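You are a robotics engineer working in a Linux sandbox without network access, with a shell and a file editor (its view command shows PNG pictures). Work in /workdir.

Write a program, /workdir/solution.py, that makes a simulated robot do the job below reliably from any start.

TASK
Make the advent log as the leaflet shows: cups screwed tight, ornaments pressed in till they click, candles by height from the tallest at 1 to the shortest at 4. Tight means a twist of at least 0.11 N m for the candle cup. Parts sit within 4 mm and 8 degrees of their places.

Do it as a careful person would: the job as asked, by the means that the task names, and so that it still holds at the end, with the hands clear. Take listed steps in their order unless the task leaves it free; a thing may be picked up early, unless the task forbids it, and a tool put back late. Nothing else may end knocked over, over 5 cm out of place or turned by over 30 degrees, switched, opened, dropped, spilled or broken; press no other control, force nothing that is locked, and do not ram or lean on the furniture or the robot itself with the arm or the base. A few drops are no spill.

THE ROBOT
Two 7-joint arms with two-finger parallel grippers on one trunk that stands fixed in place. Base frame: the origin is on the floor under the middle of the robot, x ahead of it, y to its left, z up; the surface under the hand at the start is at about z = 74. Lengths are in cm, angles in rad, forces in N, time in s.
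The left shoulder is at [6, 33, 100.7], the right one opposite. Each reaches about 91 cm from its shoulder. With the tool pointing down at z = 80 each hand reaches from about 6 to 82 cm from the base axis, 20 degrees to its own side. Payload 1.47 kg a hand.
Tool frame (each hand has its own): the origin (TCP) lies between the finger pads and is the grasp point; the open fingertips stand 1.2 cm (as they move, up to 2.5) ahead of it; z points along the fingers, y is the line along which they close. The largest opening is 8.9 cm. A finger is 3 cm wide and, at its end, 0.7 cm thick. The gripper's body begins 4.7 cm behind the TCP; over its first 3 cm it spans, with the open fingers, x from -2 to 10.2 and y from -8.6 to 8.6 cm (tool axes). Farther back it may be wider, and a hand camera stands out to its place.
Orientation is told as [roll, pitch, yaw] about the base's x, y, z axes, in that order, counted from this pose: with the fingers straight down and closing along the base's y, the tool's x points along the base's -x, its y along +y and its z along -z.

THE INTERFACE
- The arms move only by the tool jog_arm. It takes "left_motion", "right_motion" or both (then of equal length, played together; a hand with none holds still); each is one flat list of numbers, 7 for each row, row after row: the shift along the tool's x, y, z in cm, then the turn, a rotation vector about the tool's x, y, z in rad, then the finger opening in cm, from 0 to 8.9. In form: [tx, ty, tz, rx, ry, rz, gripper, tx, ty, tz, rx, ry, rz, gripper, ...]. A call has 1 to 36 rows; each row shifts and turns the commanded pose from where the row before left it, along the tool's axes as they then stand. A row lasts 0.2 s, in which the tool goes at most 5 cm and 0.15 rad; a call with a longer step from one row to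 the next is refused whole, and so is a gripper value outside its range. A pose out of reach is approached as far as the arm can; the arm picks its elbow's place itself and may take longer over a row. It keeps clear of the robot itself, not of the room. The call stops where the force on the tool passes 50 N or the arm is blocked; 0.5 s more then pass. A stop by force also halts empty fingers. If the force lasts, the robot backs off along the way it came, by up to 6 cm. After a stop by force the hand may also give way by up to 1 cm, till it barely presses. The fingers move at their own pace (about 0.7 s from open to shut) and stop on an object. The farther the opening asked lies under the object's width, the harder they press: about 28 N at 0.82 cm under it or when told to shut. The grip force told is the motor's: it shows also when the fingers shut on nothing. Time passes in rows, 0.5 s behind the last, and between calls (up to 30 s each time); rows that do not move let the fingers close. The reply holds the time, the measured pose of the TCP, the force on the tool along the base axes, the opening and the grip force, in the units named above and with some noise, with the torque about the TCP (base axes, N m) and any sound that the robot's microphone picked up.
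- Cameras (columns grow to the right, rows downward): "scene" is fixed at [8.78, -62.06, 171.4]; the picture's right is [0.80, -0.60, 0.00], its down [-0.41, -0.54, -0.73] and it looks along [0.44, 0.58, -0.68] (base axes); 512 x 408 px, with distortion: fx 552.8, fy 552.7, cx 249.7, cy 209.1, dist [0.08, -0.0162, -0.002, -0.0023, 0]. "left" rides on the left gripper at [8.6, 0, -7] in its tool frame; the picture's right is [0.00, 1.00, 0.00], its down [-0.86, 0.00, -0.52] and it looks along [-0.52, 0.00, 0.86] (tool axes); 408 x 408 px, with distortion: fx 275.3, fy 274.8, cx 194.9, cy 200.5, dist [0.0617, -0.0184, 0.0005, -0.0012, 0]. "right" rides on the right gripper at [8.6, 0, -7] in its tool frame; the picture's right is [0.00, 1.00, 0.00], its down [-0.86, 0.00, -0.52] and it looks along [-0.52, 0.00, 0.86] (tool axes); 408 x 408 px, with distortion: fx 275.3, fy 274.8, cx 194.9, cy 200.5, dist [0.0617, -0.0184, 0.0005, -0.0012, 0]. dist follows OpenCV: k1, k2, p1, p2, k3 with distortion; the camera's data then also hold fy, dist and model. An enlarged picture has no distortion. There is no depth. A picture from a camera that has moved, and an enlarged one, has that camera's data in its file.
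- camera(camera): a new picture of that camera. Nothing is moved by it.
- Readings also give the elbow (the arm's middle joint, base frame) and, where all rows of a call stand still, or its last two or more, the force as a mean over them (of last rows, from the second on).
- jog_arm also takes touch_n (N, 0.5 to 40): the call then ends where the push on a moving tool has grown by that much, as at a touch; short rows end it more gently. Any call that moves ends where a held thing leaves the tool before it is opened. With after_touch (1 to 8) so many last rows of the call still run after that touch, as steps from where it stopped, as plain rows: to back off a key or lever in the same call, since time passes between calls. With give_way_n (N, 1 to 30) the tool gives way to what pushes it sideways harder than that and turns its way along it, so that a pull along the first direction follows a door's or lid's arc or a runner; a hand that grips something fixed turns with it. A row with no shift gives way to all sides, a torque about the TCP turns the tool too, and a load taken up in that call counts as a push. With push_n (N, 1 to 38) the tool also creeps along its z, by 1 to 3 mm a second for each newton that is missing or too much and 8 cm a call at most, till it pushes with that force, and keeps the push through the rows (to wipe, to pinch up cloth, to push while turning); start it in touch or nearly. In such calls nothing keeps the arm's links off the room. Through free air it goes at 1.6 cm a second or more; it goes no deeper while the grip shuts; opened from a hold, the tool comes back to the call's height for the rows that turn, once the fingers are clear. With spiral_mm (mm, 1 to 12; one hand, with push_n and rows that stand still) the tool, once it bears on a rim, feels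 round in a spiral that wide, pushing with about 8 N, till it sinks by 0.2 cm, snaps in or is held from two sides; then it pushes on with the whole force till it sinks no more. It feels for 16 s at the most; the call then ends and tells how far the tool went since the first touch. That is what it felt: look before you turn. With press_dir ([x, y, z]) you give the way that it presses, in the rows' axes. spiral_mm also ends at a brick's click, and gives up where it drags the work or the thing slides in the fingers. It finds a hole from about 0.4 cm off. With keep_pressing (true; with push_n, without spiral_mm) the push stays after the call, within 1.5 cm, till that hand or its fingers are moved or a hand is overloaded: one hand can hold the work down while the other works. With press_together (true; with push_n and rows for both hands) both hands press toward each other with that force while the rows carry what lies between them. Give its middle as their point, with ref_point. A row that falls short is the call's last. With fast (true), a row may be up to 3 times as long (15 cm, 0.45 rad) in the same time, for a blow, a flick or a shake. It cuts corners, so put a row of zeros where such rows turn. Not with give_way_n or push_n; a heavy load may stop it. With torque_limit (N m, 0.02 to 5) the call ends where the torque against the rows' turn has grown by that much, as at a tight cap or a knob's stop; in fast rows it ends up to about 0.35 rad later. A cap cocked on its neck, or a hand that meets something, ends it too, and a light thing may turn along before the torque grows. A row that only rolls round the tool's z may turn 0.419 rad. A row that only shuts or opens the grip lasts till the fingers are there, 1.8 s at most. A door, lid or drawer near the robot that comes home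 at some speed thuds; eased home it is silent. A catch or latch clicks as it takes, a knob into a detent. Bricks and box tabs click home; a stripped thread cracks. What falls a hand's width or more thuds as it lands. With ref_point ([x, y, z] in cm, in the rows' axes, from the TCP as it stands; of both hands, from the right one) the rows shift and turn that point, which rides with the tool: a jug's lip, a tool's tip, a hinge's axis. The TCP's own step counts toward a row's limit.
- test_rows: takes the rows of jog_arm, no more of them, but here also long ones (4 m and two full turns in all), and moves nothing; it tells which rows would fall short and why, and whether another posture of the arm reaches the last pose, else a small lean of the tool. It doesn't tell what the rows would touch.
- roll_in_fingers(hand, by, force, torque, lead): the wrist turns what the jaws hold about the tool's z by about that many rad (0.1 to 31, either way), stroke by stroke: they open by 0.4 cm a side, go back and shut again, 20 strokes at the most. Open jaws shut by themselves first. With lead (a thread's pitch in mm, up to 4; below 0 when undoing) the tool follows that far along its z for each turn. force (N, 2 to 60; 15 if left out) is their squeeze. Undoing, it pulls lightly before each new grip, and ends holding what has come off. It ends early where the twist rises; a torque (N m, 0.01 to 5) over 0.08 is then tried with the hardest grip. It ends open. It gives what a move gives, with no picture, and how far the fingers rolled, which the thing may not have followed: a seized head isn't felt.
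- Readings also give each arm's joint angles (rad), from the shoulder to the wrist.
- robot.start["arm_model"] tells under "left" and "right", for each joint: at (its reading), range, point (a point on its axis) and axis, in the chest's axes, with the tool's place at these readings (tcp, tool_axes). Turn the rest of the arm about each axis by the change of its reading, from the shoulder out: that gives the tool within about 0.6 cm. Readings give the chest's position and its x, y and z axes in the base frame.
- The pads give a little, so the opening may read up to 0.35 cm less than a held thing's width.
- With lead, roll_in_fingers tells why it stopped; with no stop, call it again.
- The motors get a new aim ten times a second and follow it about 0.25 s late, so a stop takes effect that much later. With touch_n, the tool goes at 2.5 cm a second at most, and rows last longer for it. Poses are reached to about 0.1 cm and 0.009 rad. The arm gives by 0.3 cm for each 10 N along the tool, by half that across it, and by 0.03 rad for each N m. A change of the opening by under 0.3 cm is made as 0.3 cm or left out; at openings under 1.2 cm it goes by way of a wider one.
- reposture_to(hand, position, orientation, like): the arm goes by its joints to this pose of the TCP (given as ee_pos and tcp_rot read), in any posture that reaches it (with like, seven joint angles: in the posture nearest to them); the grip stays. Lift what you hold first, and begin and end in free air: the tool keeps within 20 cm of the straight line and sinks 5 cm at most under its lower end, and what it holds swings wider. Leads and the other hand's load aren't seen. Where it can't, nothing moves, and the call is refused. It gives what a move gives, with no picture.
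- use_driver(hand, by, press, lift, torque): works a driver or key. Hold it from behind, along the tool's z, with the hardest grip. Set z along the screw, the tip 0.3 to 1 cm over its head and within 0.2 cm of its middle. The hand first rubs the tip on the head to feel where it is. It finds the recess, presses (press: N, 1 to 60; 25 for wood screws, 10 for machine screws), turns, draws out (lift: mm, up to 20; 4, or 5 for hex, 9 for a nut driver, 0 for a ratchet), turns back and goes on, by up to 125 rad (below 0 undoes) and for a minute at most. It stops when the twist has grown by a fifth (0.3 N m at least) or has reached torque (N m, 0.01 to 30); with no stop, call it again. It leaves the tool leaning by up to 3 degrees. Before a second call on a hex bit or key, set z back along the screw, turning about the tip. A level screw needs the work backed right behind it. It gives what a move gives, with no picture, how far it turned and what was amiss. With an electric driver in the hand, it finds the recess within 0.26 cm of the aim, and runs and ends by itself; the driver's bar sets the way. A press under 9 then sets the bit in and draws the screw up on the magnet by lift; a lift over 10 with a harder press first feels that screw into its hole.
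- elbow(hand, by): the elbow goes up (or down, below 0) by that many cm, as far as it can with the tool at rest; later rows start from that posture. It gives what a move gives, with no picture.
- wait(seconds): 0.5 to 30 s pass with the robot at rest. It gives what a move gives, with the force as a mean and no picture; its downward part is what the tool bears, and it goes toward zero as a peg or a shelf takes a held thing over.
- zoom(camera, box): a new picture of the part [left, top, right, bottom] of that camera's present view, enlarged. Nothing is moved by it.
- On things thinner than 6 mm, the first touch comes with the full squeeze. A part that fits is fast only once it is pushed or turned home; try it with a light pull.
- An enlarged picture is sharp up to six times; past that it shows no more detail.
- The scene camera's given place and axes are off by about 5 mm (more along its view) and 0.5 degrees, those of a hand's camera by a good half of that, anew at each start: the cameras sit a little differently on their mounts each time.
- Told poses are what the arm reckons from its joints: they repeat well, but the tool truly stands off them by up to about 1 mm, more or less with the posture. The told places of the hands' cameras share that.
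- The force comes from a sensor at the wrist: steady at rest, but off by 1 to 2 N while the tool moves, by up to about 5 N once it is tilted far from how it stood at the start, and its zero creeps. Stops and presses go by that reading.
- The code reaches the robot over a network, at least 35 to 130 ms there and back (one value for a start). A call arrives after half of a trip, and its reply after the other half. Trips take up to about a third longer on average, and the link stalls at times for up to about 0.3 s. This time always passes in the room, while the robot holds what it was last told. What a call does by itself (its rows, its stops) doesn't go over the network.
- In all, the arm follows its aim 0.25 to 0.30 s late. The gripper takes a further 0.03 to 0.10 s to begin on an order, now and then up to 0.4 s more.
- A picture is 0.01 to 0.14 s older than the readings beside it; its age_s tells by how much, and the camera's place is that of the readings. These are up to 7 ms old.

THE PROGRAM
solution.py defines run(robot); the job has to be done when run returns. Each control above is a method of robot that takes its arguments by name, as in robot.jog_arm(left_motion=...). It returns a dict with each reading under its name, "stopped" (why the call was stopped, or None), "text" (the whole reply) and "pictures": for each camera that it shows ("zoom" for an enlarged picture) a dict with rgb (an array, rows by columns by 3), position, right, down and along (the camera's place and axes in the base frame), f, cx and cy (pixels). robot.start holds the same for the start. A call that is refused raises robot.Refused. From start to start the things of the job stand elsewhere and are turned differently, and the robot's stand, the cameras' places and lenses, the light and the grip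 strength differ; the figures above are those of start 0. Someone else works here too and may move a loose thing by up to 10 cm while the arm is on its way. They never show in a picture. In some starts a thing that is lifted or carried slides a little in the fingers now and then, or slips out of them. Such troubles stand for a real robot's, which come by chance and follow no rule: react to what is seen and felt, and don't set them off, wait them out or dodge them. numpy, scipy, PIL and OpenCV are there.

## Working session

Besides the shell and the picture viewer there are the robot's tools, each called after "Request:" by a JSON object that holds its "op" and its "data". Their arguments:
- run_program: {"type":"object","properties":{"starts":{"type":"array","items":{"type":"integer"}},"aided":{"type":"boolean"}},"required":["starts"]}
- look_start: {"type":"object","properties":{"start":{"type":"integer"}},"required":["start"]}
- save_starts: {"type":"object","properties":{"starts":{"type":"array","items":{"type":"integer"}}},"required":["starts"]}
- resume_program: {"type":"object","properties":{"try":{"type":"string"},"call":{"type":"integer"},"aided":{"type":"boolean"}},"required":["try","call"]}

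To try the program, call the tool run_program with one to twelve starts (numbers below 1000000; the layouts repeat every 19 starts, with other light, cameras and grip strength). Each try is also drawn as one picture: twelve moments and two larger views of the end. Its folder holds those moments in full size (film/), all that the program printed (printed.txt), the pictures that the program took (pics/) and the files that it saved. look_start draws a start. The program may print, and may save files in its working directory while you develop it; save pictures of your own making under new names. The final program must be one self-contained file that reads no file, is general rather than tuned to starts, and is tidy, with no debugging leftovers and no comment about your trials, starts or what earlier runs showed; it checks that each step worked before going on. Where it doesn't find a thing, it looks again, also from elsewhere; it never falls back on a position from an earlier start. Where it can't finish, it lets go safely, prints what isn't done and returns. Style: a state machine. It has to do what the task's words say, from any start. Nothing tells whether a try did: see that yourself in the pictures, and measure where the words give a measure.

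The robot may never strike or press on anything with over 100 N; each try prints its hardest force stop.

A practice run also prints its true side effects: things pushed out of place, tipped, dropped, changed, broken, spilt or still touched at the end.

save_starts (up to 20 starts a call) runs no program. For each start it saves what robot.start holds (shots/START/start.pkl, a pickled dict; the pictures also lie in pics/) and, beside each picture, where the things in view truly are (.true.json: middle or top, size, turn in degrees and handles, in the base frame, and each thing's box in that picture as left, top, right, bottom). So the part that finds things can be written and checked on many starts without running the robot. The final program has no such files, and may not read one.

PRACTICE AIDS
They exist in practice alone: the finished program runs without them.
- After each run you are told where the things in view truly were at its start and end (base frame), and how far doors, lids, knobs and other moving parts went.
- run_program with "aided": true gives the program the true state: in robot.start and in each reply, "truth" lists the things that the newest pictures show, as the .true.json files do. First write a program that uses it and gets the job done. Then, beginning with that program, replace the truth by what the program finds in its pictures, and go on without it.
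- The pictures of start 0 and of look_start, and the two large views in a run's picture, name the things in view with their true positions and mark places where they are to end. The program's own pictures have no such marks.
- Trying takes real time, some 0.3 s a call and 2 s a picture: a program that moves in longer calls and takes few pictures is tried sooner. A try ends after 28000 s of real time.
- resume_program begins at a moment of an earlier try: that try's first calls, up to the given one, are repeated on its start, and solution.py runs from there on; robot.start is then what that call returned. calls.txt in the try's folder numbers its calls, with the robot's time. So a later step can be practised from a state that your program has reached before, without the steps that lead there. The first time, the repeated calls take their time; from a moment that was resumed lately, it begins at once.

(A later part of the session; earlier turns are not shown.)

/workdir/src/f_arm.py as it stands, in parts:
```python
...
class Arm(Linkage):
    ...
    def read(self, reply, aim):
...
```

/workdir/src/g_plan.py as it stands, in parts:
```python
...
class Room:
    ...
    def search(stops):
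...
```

View /workdir/v/m1.jpg

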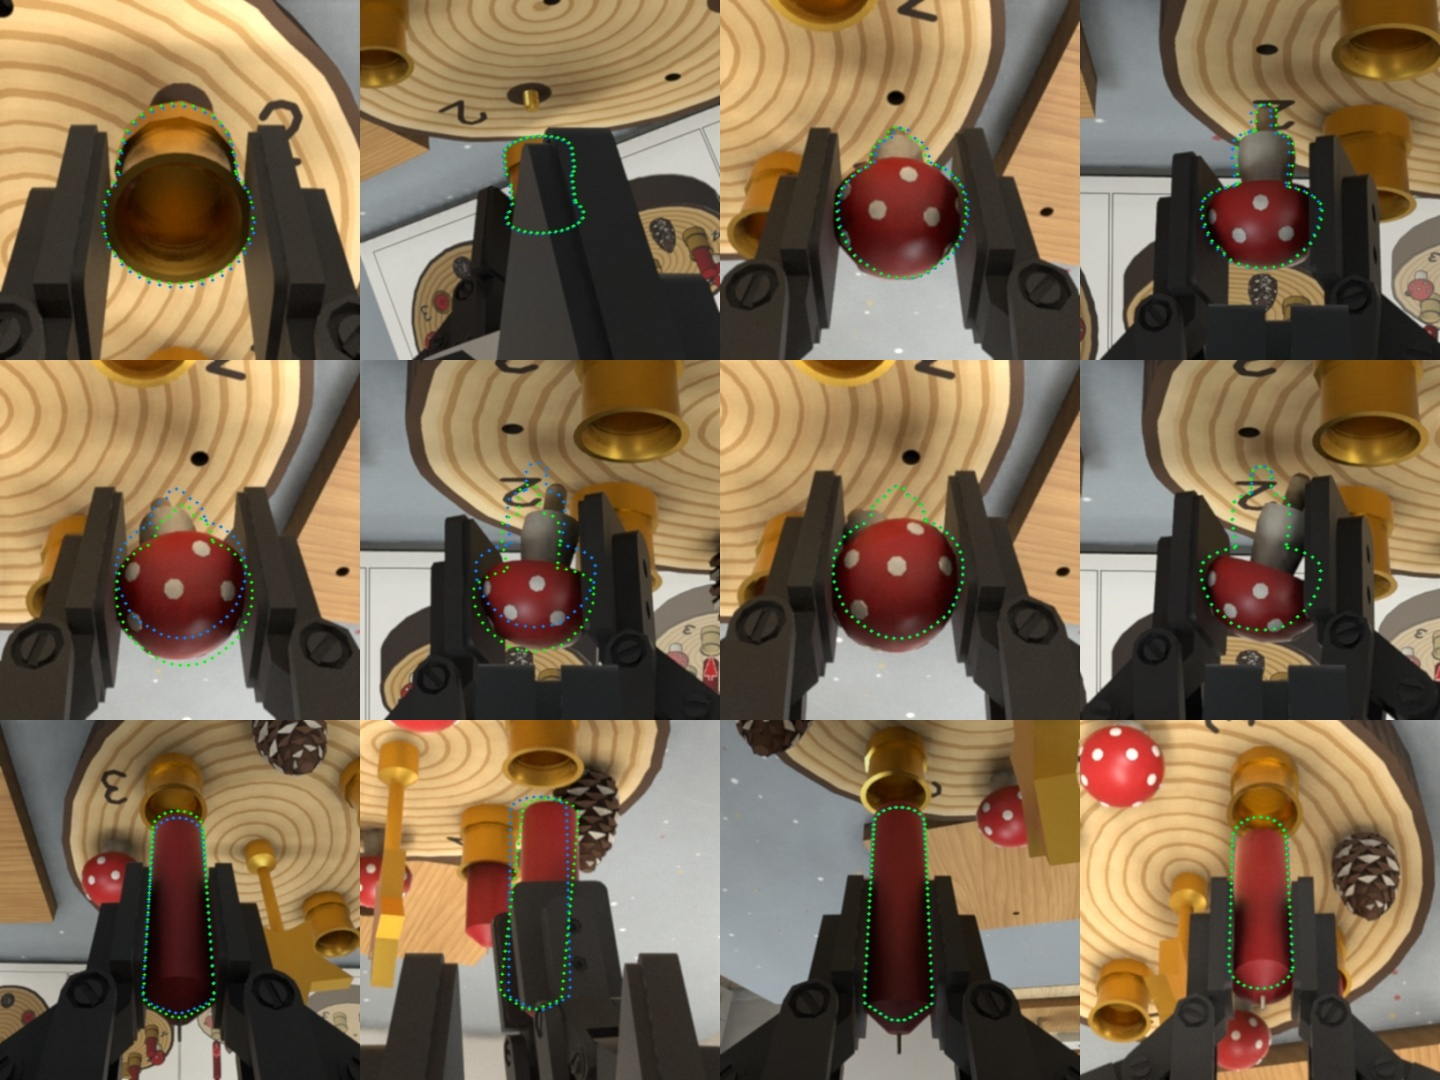

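```bash
cd /workdir; cat > lw.py <<'EOF'
import re,sys,glob
# table of insertions
for f in sorted(glob.glob('runs/%s_start*/dbg.txt'%sys.argv[1])):
    L=open(f).read().split('\n'); print(f)
    for i,l in enumerate(L):
        if l.startswith('  PLAN'): plan=l
        if l.startswith('  inhand'): ih=l
        if l.startswith('LOWER') and (len(sys.argv)<3 or re.search(sys.argv[2],plan)) and ('SLOT' in plan or 'hole' in plan):
            out=[]; j=i+1
            while j<len(L) and L[j].startswith('      #'):
                m=re.search(r'\[([-\d., ]+)\] \[[-\d. ]+\] F \[([-\d., ]+)\]',L[j]); z=float(m.group(1).split(',')[2])
                if j==i+1: z0=z
                elif 'spiral' in L[j]: out.append('spiral %.2f %s %s%s'%(z0-z-.6,'END' if 'stopped' in L[j] else 'timeout',re.search(r'touch: (\[.*?\])',L[j]).group(1) if 'touch: ' in L[j] else '',' snap' if 'snap' in L[j] else ''))
                elif 'touch_n' in L[j]: out.append('%.2f%s'%(z0-z-.6,'T' if 'TOUCH' in L[j] else ''))
                j+=1
            print('  ',ih.split()[1],plan.split('[')[0][7:],re.search(r'lean \d+',plan).group(0),re.search(r'tilt [\d.]+ true \d+',ih).group(0) if 'true' in ih else '','|',' '.join(out),'->',L[j][:7])
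EOF
python3 lw.py 017 'cone|toad|star'
```

```text
runs/017_start0/dbg.txt
   d20 cone  lean 0 tilt 0.8 true 0 | 0.53 -> RELEASE
   d24 cone  lean 22 tilt 0.5 true 0 | 0.63 -> RELEASE
   d28 toadstool  lean 0 tilt 2.1 true 0 | 0.23T spiral 0.86 timeout [0.0, -0.09, -0.48] -> ALIGN t
   d29 toadstool  lean 0 tilt 1.1 true 1 | -0.23T spiral 0.12 timeout [-0.13, 0.04, -0.34] -> ALIGN t
   d30 toadstool  lean 0 tilt 2.9 true 8 | -0.41T spiral 0.14 timeout [-0.07, 0.05, -0.57] -> ALIGN t
   d31 toadstool  lean 0 tilt 0.2 true 24 | -0.04T -> RELEASE
   d35 toadstool  lean 69 tilt 2.4 true 6 | -0.14T spiral 0.81 END [-0.2, 0.67, -0.95] -> RELEASE
   d39 toadstool  lean 0 tilt 1.2 true 0 | 0.32T spiral 0.67 END [0.01, 0.25, -0.34] -> RELEASE
   d45 toadstool  lean 55 tilt 2.6 true 1 | 0.17T spiral 0.49 END [0.01, 0.0, -0.32] -> RELEASE
   d49 star  lean 14 tilt 0.5 true 0 | 0.59 -> RELEASE
runs/017_start10/dbg.txt
   d27 cone  lean 69 tilt 4.8 true 5 | 0.61 -> RELEASE
   d31 cone  lean 7 tilt 2.0 true 2 | 0.19T spiral 0.99 END [-0.09, 0.0, -0.83] -> RELEASE
   d35 toadstool  lean 0 tilt 1.3 true 3 | 0.39T -> RELEASE
   d38 toadstool  lean 22 tilt 1.2 true 0 | 0.32 spiral 0.80 timeout [-0.05, 0.05, -0.46] -> ALIGN t
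   d39 toadstool  lean 22 tilt 0.1 true 1 | -0.34T spiral 0.20 END [0.14, -0.26, -0.54] -> RELEASE
   d42 toadstool  lean 0 tilt 11.9 true 3 | 0.64 -> RELEASE
   d47 toadstool  lean 22 tilt 28.3 true 35 | 0.24T spiral 1.10 timeout [-0.11, 0.05, -0.85] -> ALIGN t
   d48 toadstool  lean 22 tilt 1.2 true 44 | 0.68 -> RELEASE
   d57 toadstool  lean 22 tilt 6.3 true 6 | 0.29T spiral 0.58 END [-0.07, 0.36, -0.26] -> RELEASE
   d60 toadstool  lean 75 tilt 2.1 true 4 | 0.29T spiral 0.69 timeout [0.24, 0.18, -0.3] -> ALIGN t
   d61 toadstool  lean 75 tilt 0.9 true 6 | 0.34T -> RELEASE
runs/017_start11/dbg.txt
   d23 cone  lean 0 tilt 1.4 true 0 | 0.07T spiral 1.05 END [-0.16, -0.09, -0.97] -> RELEASE
   d27 cone  lean 7 tilt 1.0 true 0 | 0.20T spiral 1.17 timeout [-0.13, -0.37, -0.17] -> ALIGN t
   d28 cone  lean 7 tilt 2.5 true 5 | -0.22T spiral 0.60 END [0.04, 0.07, -0.79] -> RELEASE
   d32 toadstool  lean 0 tilt 0.5 true 0 | 0.19T spiral 0.57 END [-0.09, -0.12, -0.38] -> RELEASE
   d36 toadstool  lean 7 tilt 1.4 true 0 | 0.25T spiral 0.61 END [-0.11, 0.19, -0.33] -> RELEASE
   d45 star  lean 83 tilt 4.0 true 4 | 0.05T spiral 1.14 END [0.02, 0.0, -0.11] snap -> RELEASE
runs/017_start18/dbg.txt
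   d23 cone  lean 0 tilt 1.9 true 0 | 0.54 -> RELEASE
   d29 cone  lean 83 tilt 1.6 true 0 | 0.60 -> RELEASE
runs/017_start4/dbg.txt
   d22 cone  lean 63 tilt 0.7 true 1 | 0.65 -> RELEASE
   d26 cone  lean 7 tilt 0.8 true 1 | 0.64 -> RELEASE
   d31 toadstool  lean 0 tilt 0.2 true 0 | 0.46 -> RELEASE
   d37 toadstool  lean 32 tilt 0.7 true 2 | 0.31T spiral 0.75 timeout [-0.02, 0.13, -0.4] -> ALIGN t
   d38 toadstool  lean 32 tilt 1.5 true 2 | -0.33T spiral 0.34 timeout [0.04, -0.09, -0.68] -> ALIGN t
   d39 toadstool  lean 32 tilt 1.1 true 33 | 0.41 -> RELEASE
   d43 toadstool  lean 45 tilt 3.0 true 3 | 0.63 -> RELEASE
   d49 toadstool  lean 14 tilt 4.6 true 12 | -0.05T spiral 0.39 END [0.39, 0.29, -0.46] -> RELEASE
   d53 toadstool  lean 7 tilt 3.1 true 9 | 0.21T spiral 0.56 END [-0.76, 0.2, -0.34] -> RELEASE
   d100 toadstool  lean 7 tilt 0.6 true 7 | 0.45 -> RELEASE
   d105 toadstool  lean 45 tilt 7.8 true 6 | 0.39T -> RELEASE
   d111 star  lean 0 tilt 0.5 true 0 | 0.55 -> RELEASE
runs/017_start6/dbg.txt
   d22 cone  lean 75 tilt 2.8 true 1 | 0.01T spiral 0.84 END [-0.04, 0.0, -0.85] -> RELEASE
   d28 cone  lean 83 tilt 4.7 true 2 | 0.58 -> RELEASE
   d31 cone  lean 0 tilt 0.5 true 1 | 0.03T spiral 0.95 END [-0.08, 0.05, -0.91] -> RELEASE
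   d35 toadstool  lean 0 tilt 1.3 true 0 | 0.35T spiral 0.69 END [-0.34, 0.01, -0.32] -> RELEASE
   d38 toadstool  lean 7 tilt 1.9 true 0 | 0.39 -> RELEASE
   d45 toadstool  lean 0 tilt 28.6 true 35 | 0.02T spiral 0.30 timeout [-0.01, -0.05, -0.29] -> ALIGN t
   d46 toadstool  lean 0 tilt 4.0 true 12 | -0.00T spiral 0.28 timeout [-0.01, 0.0, -0.26] -> ALIGN t
   d47 toadstool  lean 0 tilt 15.9 true 14 | 0.11T spiral 0.62 END [0.1, -0.53, -0.5] -> RELEASE
```

```bash
cd /workdir; for k in "0 d41" "0 d47" "11 d34" "0 d51"; do set -- $k; echo $k; grep -A16 "confirm $2 " runs/017_start$1/dbg.txt | awk '/CHOOSE/{exit} /^      #/' | sed -E 's/^ *#[0-9]+ [0-9]+ jog . *//; s/\] \[[-0-9. ]*\] F/] F/; s/Tz.*w 0.0//' | cut -c1-100; done; grep -h "toadstool moved" runs/017_start*/dbg.txt | sed -E 's/.*(c \[.*true [0-9]+).*/\1/' | awk '$0 ~ /79.85/' | cut -c1-90 | head -30
```

```text
0 d41
[65.84, -1.23, 85.38] F [0.6, -0.6, -0.2]    
{'touch_n': 3} [65.86, -1.24, 85.08] F [0.2, -0.8, 0.6]   stopped in row 6 (right): TOUCH 
[65.9, -1.22, 85.08] F [0.2, -0.9, 2.5]    
[65.92, -1.21, 85.06] F [-0.2, -0.8, 6.0]    
[65.89, -1.21, 85.06] F [0.1, -0.9, 8.5]    
[65.87, -1.22, 85.03] F [0.0, -1.0, 11.3]    
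[65.84, -1.29, 84.95] F [0.1, -0.7, 12.7]    
[65.81, -1.33, 84.88] F [0.2, -0.8, 15.1]    
[65.76, -1.41, 84.52] F [0.0, -1.8, 13.4]    ['heard: snap']
[65.85, -1.27, 84.61] F [0.2, -0.5, -0.3]    
[65.85, -1.27, 84.62] F [0.3, -0.6, -0.5]    
[65.82, -1.27, 88.32] F [0.3, -0.6, -0.7]    
0 d47
[65.66, 14.25, 85.36] F [-0.6, -0.5, 0.0]    
{'touch_n': 3} [65.68, 14.27, 85.12] F [-0.9, -0.2, 0.7]   stopped in row 5 (left): TOUCH 
[65.81, 14.28, 85.11] F [-0.8, -0.5, 3.9]    
[65.76, 14.28, 85.11] F [-0.9, -0.1, 6.3]    
[65.68, 14.3, 85.08] F [-1.0, -0.3, 8.9]    
[65.58, 14.35, 85.05] F [-1.0, -0.3, 11.6]    
[65.72, 14.37, 85.0] F [-1.5, 0.0, 14.4]    
[65.7, 14.28, 84.95] F [-1.7, -0.3, 16.8]    
[65.73, 14.29, 84.9] F [-1.7, -0.4, 18.5]    
[65.58, 14.3, 84.52] F [-2.0, -0.1, 17.3]    ['heard: snap']
[65.66, 14.42, 84.6] F [-0.7, -0.4, 0.0]    
[65.66, 14.4, 84.65] F [-0.7, -0.4, -0.1]    
[65.62, 14.38, 88.26] F [-0.9, -0.4, -0.3]    
11 d34
[58.91, -2.78, 85.27] F [0.2, -0.7, 0.1]    
{'touch_n': 3} [58.98, -2.79, 85.07] F [0.2, 0.2, 0.6]   stopped in row 6 (right): TOUCH 
[58.95, -2.83, 85.07] F [-0.1, -0.3, 2.7]    
[59.03, -2.79, 85.07] F [-0.2, -0.8, 6.6]    
[58.98, -2.71, 85.07] F [-0.4, 0.3, 8.8]    
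[58.87, -2.8, 85.05] F [-0.4, -0.7, 12.6]    
[59.01, -2.83, 85.01] F [-0.5, -0.5, 14.7]    
[58.93, -2.83, 84.95] F [-0.9, -0.7, 17.2]    
[58.97, -2.84, 84.91] F [-0.6, -0.7, 19.2]    
[58.85, -2.82, 84.53] F [-0.3, 0.1, 17.3]    ['heard: snap']
[58.88, -2.81, 84.64] F [0.5, -0.1, -0.2]    
[58.88, -2.8, 84.65] F [0.1, -0.1, -0.4]    
[58.89, -2.82, 88.4] F [0.1, 0.0, -0.2]    
0 d51
[65.76, 6.5, 91.62] F [-0.9, -0.3, 0.4]    
{'touch_n': 3} [65.8, 6.52, 90.88] F [-0.7, -0.5, 1.1]   stopped in row 9 (left): TOUCH 
[65.8, 6.53, 90.86] F [-0.9, -0.5, 4.3]    
[65.82, 6.54, 90.85] F [-0.9, -0.3, 6.6]    
[65.77, 6.51, 90.85] F [-0.7, -0.3, 8.4]    
[65.77, 6.51, 90.74] F [-1.5, -0.6, 10.8]    ['heard: snap']
[65.74, 6.54, 90.79] F [-0.8, -0.5, 0.0]    
[65.75, 6.53, 90.79] F [-0.8, -0.4, -0.1]    
[65.73, 6.53, 94.42] F [-0.8, -0.3, -0.2]    
c [65.85 -1.33 79.85] err [-0.05 -0.23 -0.45] tilt 0.0 true 5
c [65.86 -1.33 79.85] err [-0.04 -0.23 -0.45] tilt 0.0 true 5
c [65.72 13.92 79.85] err [ 0.02 -0.38 -0.45] tilt 0.0 true 1
c [65.69 14.61 79.85] err [-0.01  0.31 -0.45] tilt 0.0 true 1
c [55.69  4.05 79.85] err [ 0.09 -0.35 -0.65] tilt 0.0 true 2
c [71.49  5.41 79.85] err [ 0.29  0.71 -0.45] tilt 0.0 true 2
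c [55.7   4.04 79.85] err [ 0.1  -0.36 -0.65] tilt 0.0 true 2
c [71.64  5.65 79.85] err [ 0.54  0.65 -0.45] tilt 0.0 true 5
c [56.66  5.03 79.85] err [ 0.86  0.33 -0.55] tilt 0.0 true 5
c [70.96  5.11 79.85] err [-0.14  0.21 -0.45] tilt 0.0 true 3
c [70.96  5.14 79.85] err [-0.14  0.24 -0.45] tilt 0.0 true 3
c [58.64 -2.81 79.85] err [-0.26  0.19 -0.45] tilt 0.0 true 1
c [58.61 -2.78 79.85] err [-0.29  0.22 -0.45] tilt 0.0 true 1
c [59.25 12.93 79.85] err [-0.35  0.13 -0.45] tilt 0.0 true 4
c [59.26 12.72 79.85] err [-0.34 -0.08 -0.45] tilt 0.0 true 4
c [54.34  4.55 79.85] err [-0.16 -0.25 -0.55] tilt 0.0 true 0
c [54.32  4.55 79.85] err [-0.18 -0.25 -0.55] tilt 0.0 true 0
c [68.86  1.56 79.85] err [-0.04  0.26 -0.75] tilt 0.0 true 19
c [68.57  1.69 79.85] err [-0.33  0.39 -0.75] tilt 0.0 true 19
c [70.28  0.62 79.85] err [ 0.28 -0.88 -0.75] tilt 0.0 true 9
c [69.74  1.6  79.85] err [-0.26  0.1  -0.75] tilt 0.0 true 9
c [69.73  1.6  79.85] err [-0.27  0.1  -0.75] tilt 0.0 true 9
c [69.23  1.54 79.85] err [-0.37  0.14 -0.45] tilt 0.0 true 5
c [69.68  0.94 79.85] err [ 0.08 -0.46 -0.45] tilt 0.0 true 5
c [69.23  1.53 79.85] err [-0.37  0.13 -0.45] tilt 0.0 true 5
c [69.64  0.93 79.85] err [ 0.04 -0.47 -0.45] tilt 0.0 true 5
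c [69.23  1.52 79.85] err [-0.37  0.12 -0.45] tilt 0.0 true 5
c [69.7   0.99 79.85] err [ 0.1  -0.41 -0.45] tilt 0.0 true 5
c [69.25  1.55 79.85] err [-0.35  0.15 -0.45] tilt 0.0 true 5
c [69.74  1.   79.85] err [ 0.14 -0.4  -0.45] tilt 0.0 true 5
```

```bash
cd /workdir && ls && wc -l src/* && cat build.sh
```

```text
__pycache__
build.sh
dbg.py
dev.py
devlib.py
dlib.py
ds.py
e1.py
e2.py
ed.py
exp.py
kin.py
lg.sh
lw.py
mont.py
pics
runs
shots
solution.py
src
start0
sv.py
t1.py
t10.py
t11.py
t12.py
t13.py
t14.py
t15.py
t16.py
t17.py
t18.py
t19.py
t2.py
t20.py
t21.py
t22.py
t23.py
t24.py
t3.py
t4.py
t5.py
t6.py
t7.py
t8.py
t9.py
v
x1.py
x2.py
  138 src/a_head.py
   86 src/b_parts.py
  102 src/c_view.py
  284 src/d_scene.py
  312 src/e_find.py
  224 src/f_arm.py
  447 src/g_plan.py
  158 src/h_bench.py
  325 src/i_job.py
 2076 total
#!/bin/sh
cd /workdir; cat src/*.py > solution.py
[ "$1" = dev ] && cat dbg.py $2 >> solution.py
python3 -m py_compile solution.py && wc -l solution.py
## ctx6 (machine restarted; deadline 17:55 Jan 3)
TODO list of ctx5 written. sv.py runs/016_start* = real-survey dataset test (all OK). Run 017 (aided 0,4,10,11,6,18): start 0 completed. lg.sh output is LONG - always grep/head.
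```

```bash
cd /workdir && cat src/a_head.py src/b_parts.py src/c_view.py
```

```text
"""Builds the advent log that the leaflet shows, with two arms and their hand cameras.

The job is a state machine (class Job, at the end). Lengths are in cm, angles in rad, forces in N.
"""
import functools
import itertools
import math
from dataclasses import dataclass, field, replace

import cv2
import numpy as np
from scipy.ndimage import uniform_filter
from scipy.optimize import least_squares
from scipy.sparse.csgraph import dijkstra
from scipy.spatial.distance import cdist
from scipy.spatial.transform import Rotation

cv2.setNumThreads(1)

HANDS = ('left', 'right')
SIDE = {'left': 1, 'right': -1}
UP = np.array([0.0, 0.0, 1.0])

TABLE = 74.0
WORK_AREA = np.array([[28.0, -56.0], [90.0, 56.0]])
BOARD_SIZE = np.array([18.0, 20.0, 1.6])
SHEET_WIDTH, SHEET_LENGTH, SHEET_LEAN, STAND_DEPTH = 42.0, 29.7, math.radians(27), 19.3

# The log's own frame lies in its top face; x points to the hole between the numbers 1 and 2.
LOG_RADIUS, LOG_HEIGHT, STUD_HEIGHT, PEG_LENGTH = 10.8, 4.5, 0.8, 1.1
LOG_TOP = TABLE + LOG_HEIGHT
CUP_FLOOR, CUP_RIM, THREAD_LENGTH, THREAD_LEAD = 1.2, 2.8, 0.3, 0.1
STUDS = [(4.7, 4.7), (4.7, -4.7), (-4.7, -4.7), (-4.7, 4.7)]
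HOLES = {'cone': [(7.78, 0.0), (-7.78, 0.0)], 'toadstool': [(0.0, 7.78), (0.0, -7.78)], 'star': [(0.0, 0.0)]}
DIGITS = [
    [(3.16, 7.49), (5.05, 7.49), (4.59, 7.93)],
    [(4.59, -7.02), (4.97, -7.2), (5.08, -7.59), (4.95, -7.95), (4.53, -8.06), (4.17, -7.88), (3.16, -7.02),
     (3.16, -8.16)],
    [(-4.77, -7.02), (-5.03, -7.38), (-5.03, -7.8), (-4.74, -8.11), (-4.35, -8.11), (-4.09, -7.9), (-4.02, -7.54),
     (-3.91, -7.9), (-3.6, -8.06), (-3.29, -7.88), (-3.16, -7.46), (-3.34, -7.1)],
    [(-5.05, 7.25), (-3.19, 7.25), (-4.51, 8.19), (-4.51, 6.87)],
]


# ---------------------------------------------------------------- geometry

def unit(v):
    return v / np.maximum(np.linalg.norm(v, axis=-1, keepdims=True), 1e-9)


def turn(rotvec):
    return Rotation.from_rotvec(rotvec).as_matrix()


def rotvec_of(matrix):
    return Rotation.from_matrix(matrix).as_rotvec()


def angle_between(a, b):
    return np.arccos(np.clip(np.sum(a * b, axis=-1), -1, 1))


def leaning(tilt, heading, spin=0.0):
    """Axes whose z leans by tilt from the vertical toward heading."""
    return Rotation.from_euler('ZYZ', [heading, tilt, spin]).as_matrix()


def grid(*axes):
    return np.stack(np.meshgrid(*axes, indexing='ij'), -1).reshape(-1, len(axes))


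def span(half, step):
    return np.arange(-round(half / step), round(half / step) + 1) * step


def ramp(x, zero, one):
    return np.clip((x - zero) / (one - zero), 0, 1)


@dataclass
class Pose:
    p: np.ndarray
    R: np.ndarray

    def __matmul__(self, other):
        return Pose(self.p + self.R @ other.p, self.R @ other.R)

    def __call__(self, points):
        return np.asarray(points, float) @ self.R.T + self.p

    @property
    def axis(self):
        return self.R[:, 2]

    def inverse(self):
        return Pose(-self.R.T @ self.p, self.R.T)

    def shifted(self, by):
        return Pose(self.p + by, self.R)

    def turned(self, rotvec, about):
        R = turn(rotvec)
        return Pose(about + R @ (self.p - about), R @ self.R)


def flat(x, y, z, yaw=0.0):
    return Pose(np.array([x, y, z], float), turn(UP * yaw))


def yaw_of(pose):
    return math.atan2(pose.R[1, 0], pose.R[0, 0])


@dataclass
class Solid:
    """A box (three half sizes) or a cylinder along z (radius, half length)."""
    pose: Pose
    half: tuple

    def distance(self, points):
        local = (points - self.pose.p) @ self.pose.R
        if len(self.half) == 2:
            local = np.stack([np.hypot(local[..., 0], local[..., 1]), local[..., 2]], -1)
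        out = np.abs(local) - self.half
        return np.linalg.norm(np.maximum(out, 0), axis=-1) + np.minimum(out.max(-1), 0)

    def moved(self, pose):
        return Solid(pose @ self.pose, self.half)


def rod(z0, z1, radius):
    return Solid(flat(0, 0, (z0 + z1) / 2), (radius, (z1 - z0) / 2))


def lathe(*profile):
    """Corners of a round body from (height, radius) pairs."""
    a = np.linspace(0, 2 * np.pi, 24, endpoint=False)
    return np.vstack([np.c_[r * np.cos(a), r * np.sin(a), np.full(24, z)] for z, r in profile])


# ---------------------------------------------------------------- the parts

@dataclass(eq=False)
class Kind:
    """A part's shape. Its z runs from its foot to its head."""
    name: str
    colour: str
    pieces: list        # (colour, corners of a convex piece)
    solids: list        # what the hand has to keep clear of
    body: float         # height of the middle of what shows its colour
    lying: float        # tilt at which it rests on its side

    @property
    def family(self):
        return self.name.split()[-1]

    @property
    def corners(self):
        return np.vstack([corners for _, corners in self.pieces])

    @property
    def length(self):
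        return self.corners[:, 2].max()


def star_points(middle, outer, inner, thickness):
    for k in range(5):
        a = (k + np.array([0, -0.5, 0, 0.5])) * 2 * np.pi / 5
        r = np.array([0, inner, outer, inner])
        yield 'brass', np.vstack([np.c_[r * np.sin(a), np.full(4, y), middle + r * np.cos(a)]
                                  for y in (-thickness / 2, thickness / 2)])


def candle(name, height):
    return Kind(name + ' candle', 'red', [('red', lathe((0, 0.98), (height - 0.92, 0.98), (height - 0.5, 0.3)))],
                [rod(0, height - 0.2, 1.0)], height / 2, math.pi / 2)


PEG = ('peg', lathe((0, 0.2), (0.12, 0.28), (PEG_LENGTH, 0.28)))
CUP = Kind('cup', 'brass',
           [('brass', lathe((0, 1.33), (0.8, 1.33))), ('brass', lathe((0.8, 1.19), (2.4, 1.2))),
            ('brass', lathe((2.4, 1.2), (2.74, 1.46), (2.8, 1.46)))],
           [rod(0, 2.4, 1.35), rod(2.4, 2.8, 1.5)], 1.4, math.radians(86))
CONE = Kind('cone', 'brown',
            [PEG, ('brown', lathe((1.15, 0.75), (1.6, 1.3), (2.3, 1.41), (3.2, 1.32), (4.4, 0.96), (5.47, 0.28)))],
            [rod(0, 1.1, 0.3), rod(1.1, 4.0, 1.45), rod(4.0, 5.5, 1.0)], 3.0, math.radians(105))
TOADSTOOL = Kind('toadstool', 'red',
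                 [PEG, ('pale', lathe((1.1, 0.77), (1.6, 0.8), (3.05, 0.58))),
                  ('red', lathe((3.05, 1.63), (3.4, 1.6), (3.95, 1.37), (4.45, 0.88), (4.7, 0.25)))],
                 [rod(0, 1.1, 0.3), rod(1.1, 3.0, 0.8), rod(3.0, 4.0, 1.65), rod(4.0, 4.7, 1.2)], 3.7,
                 math.radians(99))
STAR = Kind('star', 'brass',
            [PEG, ('brass', lathe((1.1, 0.77), (2.25, 0.77), (2.6, 0.28))), ('brass', lathe((2.6, 0.27), (7.5, 0.27))),
             *star_points(8.33, 2.56, 1.17, 0.78)],
            [rod(0, 7.5, 0.3), rod(1.1, 2.4, 0.8), Solid(Pose(8.33 * UP, turn([np.pi / 2, 0, 0])), (2.5, 0.4))],
            8.33, math.radians(93))
CANDLES = [candle('tallest', 12.5), candle('tall', 10.0), candle('short', 7.5), candle('shortest', 5.0)]
KIT = [CUP] * 4 + [CONE] * 2 + [TOADSTOOL] * 2 + [STAR] + CANDLES


@dataclass(eq=False)
class Part:
    kind: Kind
    pose: Pose
    views: list = field(default_factory=list)

    @property
    def middle(self):
        return self.pose(UP * self.kind.body)

    @property
    def tilt(self):
        return angle_between(self.pose.axis, UP)

    @property
    def solids(self):
        return [solid.moved(self.pose) for solid in self.kind.solids]

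    @property
    def frame(self):
        """Its pose; for a round part, spun so that y is level."""
        if self.kind is STAR:
            return self.pose
        return Pose(self.pose.p, leaning(self.tilt, math.atan2(self.pose.axis[1], self.pose.axis[0])))


# ---------------------------------------------------------------- pictures

@dataclass(eq=False)
class Camera:
    """What is learnt about one camera: its colour cast and how it sits on its mount."""
    white: np.ndarray = None
    mount: Pose = field(default_factory=lambda: flat(0, 0, 0))

    def balance(self, pictures):
        """Takes the table, the greyest large surface, as white."""
        pixels = np.vstack([rgb[::4, ::4].reshape(-1, 3) for rgb in pictures]).astype(np.float32)
        grey = (np.ptp(pixels, axis=1) < 0.3 * pixels.max(1)) & (pixels.min(1) > 70)
        table = np.median(pixels[grey], 0)
        self.white = table / table.mean()


def colour_maps(rgb, white, blur):
    """How much each pixel looks like each material, from 0 to 1."""
    r, g, b = cv2.split(cv2.GaussianBlur(rgb.astype(np.float32), (0, 0), blur) / white)
    yellow, orange = (g - b) / (r + 8), (r - g) / (r + 8)
    glint = ramp(yellow - 1.6 * orange, -0.02, 0.04) * ramp(yellow, 0.13, 0.19) * ramp(r, 25, 45)
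    brass = np.maximum(ramp(yellow, 0.29, 0.37), glint)
    red = ramp(orange, 0.38, 0.52) * ramp(yellow, 0.25, 0.15)
    brown = ramp(r - 150 * orange, 110, 85) * ramp(orange, 0.1, 0.18) * ramp(orange - yellow, 0.015, 0.06) * (1 - red)
    wood = ramp(yellow, 0.11, 0.17) * ramp(r, 60, 90) * (1 - brass) * (1 - brown)
    pale = ramp(r - b, 6, 16) * ramp(yellow, 0.17, 0.11) * ramp(r, 95, 125) * ramp(orange, 0.2, 0.12)
    black = ramp(r, 65, 45) * ramp(orange, 0.17, 0.09)
    return {'brass': brass, 'red': red, 'brown': brown, 'wood': wood, 'pale': pale, 'black': black}


class View:
    """An undistorted picture, with the place it was taken from."""

    def __init__(self, picture, camera, robot_balls):
        u, _, vt = np.linalg.svd(np.array([picture['right'], picture['down'], picture['along']]).T)
        self.told = Pose(np.array(picture['position'], float), u @ vt)
        self.camera = camera
        self.rgb = np.ascontiguousarray(picture['rgb'])
        self.size = np.array(self.rgb.shape[1::-1])
        self.f, self.centre = picture['f'], np.array([picture['cx'], picture['cy']])
        self.robot_balls = robot_balls
        self.evidence = {}

    @property
    def pose(self):
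        return self.told @ self.camera.mount

    def project(self, points, pose=None):
        pose = pose or self.pose
        local = (points - pose.p) @ pose.R
        return local[..., :2] / np.maximum(local[..., 2:], 0.5) * self.f + self.centre

    def scale(self, point):
        """Pixels for each cm at that point."""
        pose = self.pose
        return self.f / max((point - pose.p) @ pose.axis, 0.5)

    def shows(self, point, margin=0.0):
        uv, rim = self.project(point), margin * self.scale(point)
        return (point - self.pose.p) @ self.pose.axis > 3 and np.all((uv > -rim) & (uv < self.size + rim))

    def sample(self, image, uv, outside):
        """The image at a table of pixels."""
        return cv2.remap(image, np.clip(uv, -9, 9999).astype(np.float32), None, cv2.INTER_LINEAR, borderValue=outside)

    def on_plane(self, image, plane, half, step):
        """The image as it lies in the x-y plane of a pose, rows along y and columns along x."""
        pose = self.pose
        half = np.round(np.broadcast_to(half, 2) / step).astype(int)
        corner = plane([-half[0] * step, -half[1] * step, 0])
        lens = np.array([[self.f, 0, self.centre[0]], [0, self.f, self.centre[1]], [0, 0, 1]])
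        matrix = lens @ pose.R.T @ np.c_[plane.R[:, :2] * step, corner - pose.p]
        out = cv2.warpPerspective(image, matrix, tuple(2 * half + 1), flags=cv2.INTER_LINEAR | cv2.WARP_INVERSE_MAP)
        x, y = np.arange(2 * half[0] + 1), np.arange(2 * half[1] + 1)[:, None]
        out[matrix[2, 0] * x + matrix[2, 1] * y + matrix[2, 2] < 1] = 0
        return out

    def paint(self, mask, corners, value=1, grow=0):
        hull = cv2.convexHull(np.clip(self.project(corners), -5000, 5000).astype(np.float32))
        hull = np.round(hull * 16).astype(np.int32)
        cv2.fillConvexPoly(mask, hull, value, shift=4)
        if grow:
            cv2.polylines(mask, [hull], True, value, 2 * grow, shift=4)

    def blank(self):
        return np.zeros(self.rgb.shape[:2], np.uint8)

    def robot_mask(self):
        """Where the robot may be in the picture."""
        mask, pose = self.blank(), self.pose
        for ball in self.robot_balls:
            if (ball[:3] - pose.p) @ pose.axis > ball[3] + 1:
                centre = self.project(ball[:3], pose)
                radius = (ball[3] + 0.3) * self.scale(ball[:3]) / (unit(ball[:3] - pose.p) @ pose.axis)
                if np.abs(centre).max() < 20000:
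                    cv2.circle(mask, (int(centre[0]), int(centre[1])), int(radius), 1, -1)
        return mask

    def colours(self, blur=0.8):
        return colour_maps(self.rgb, self.camera.white, blur)
```

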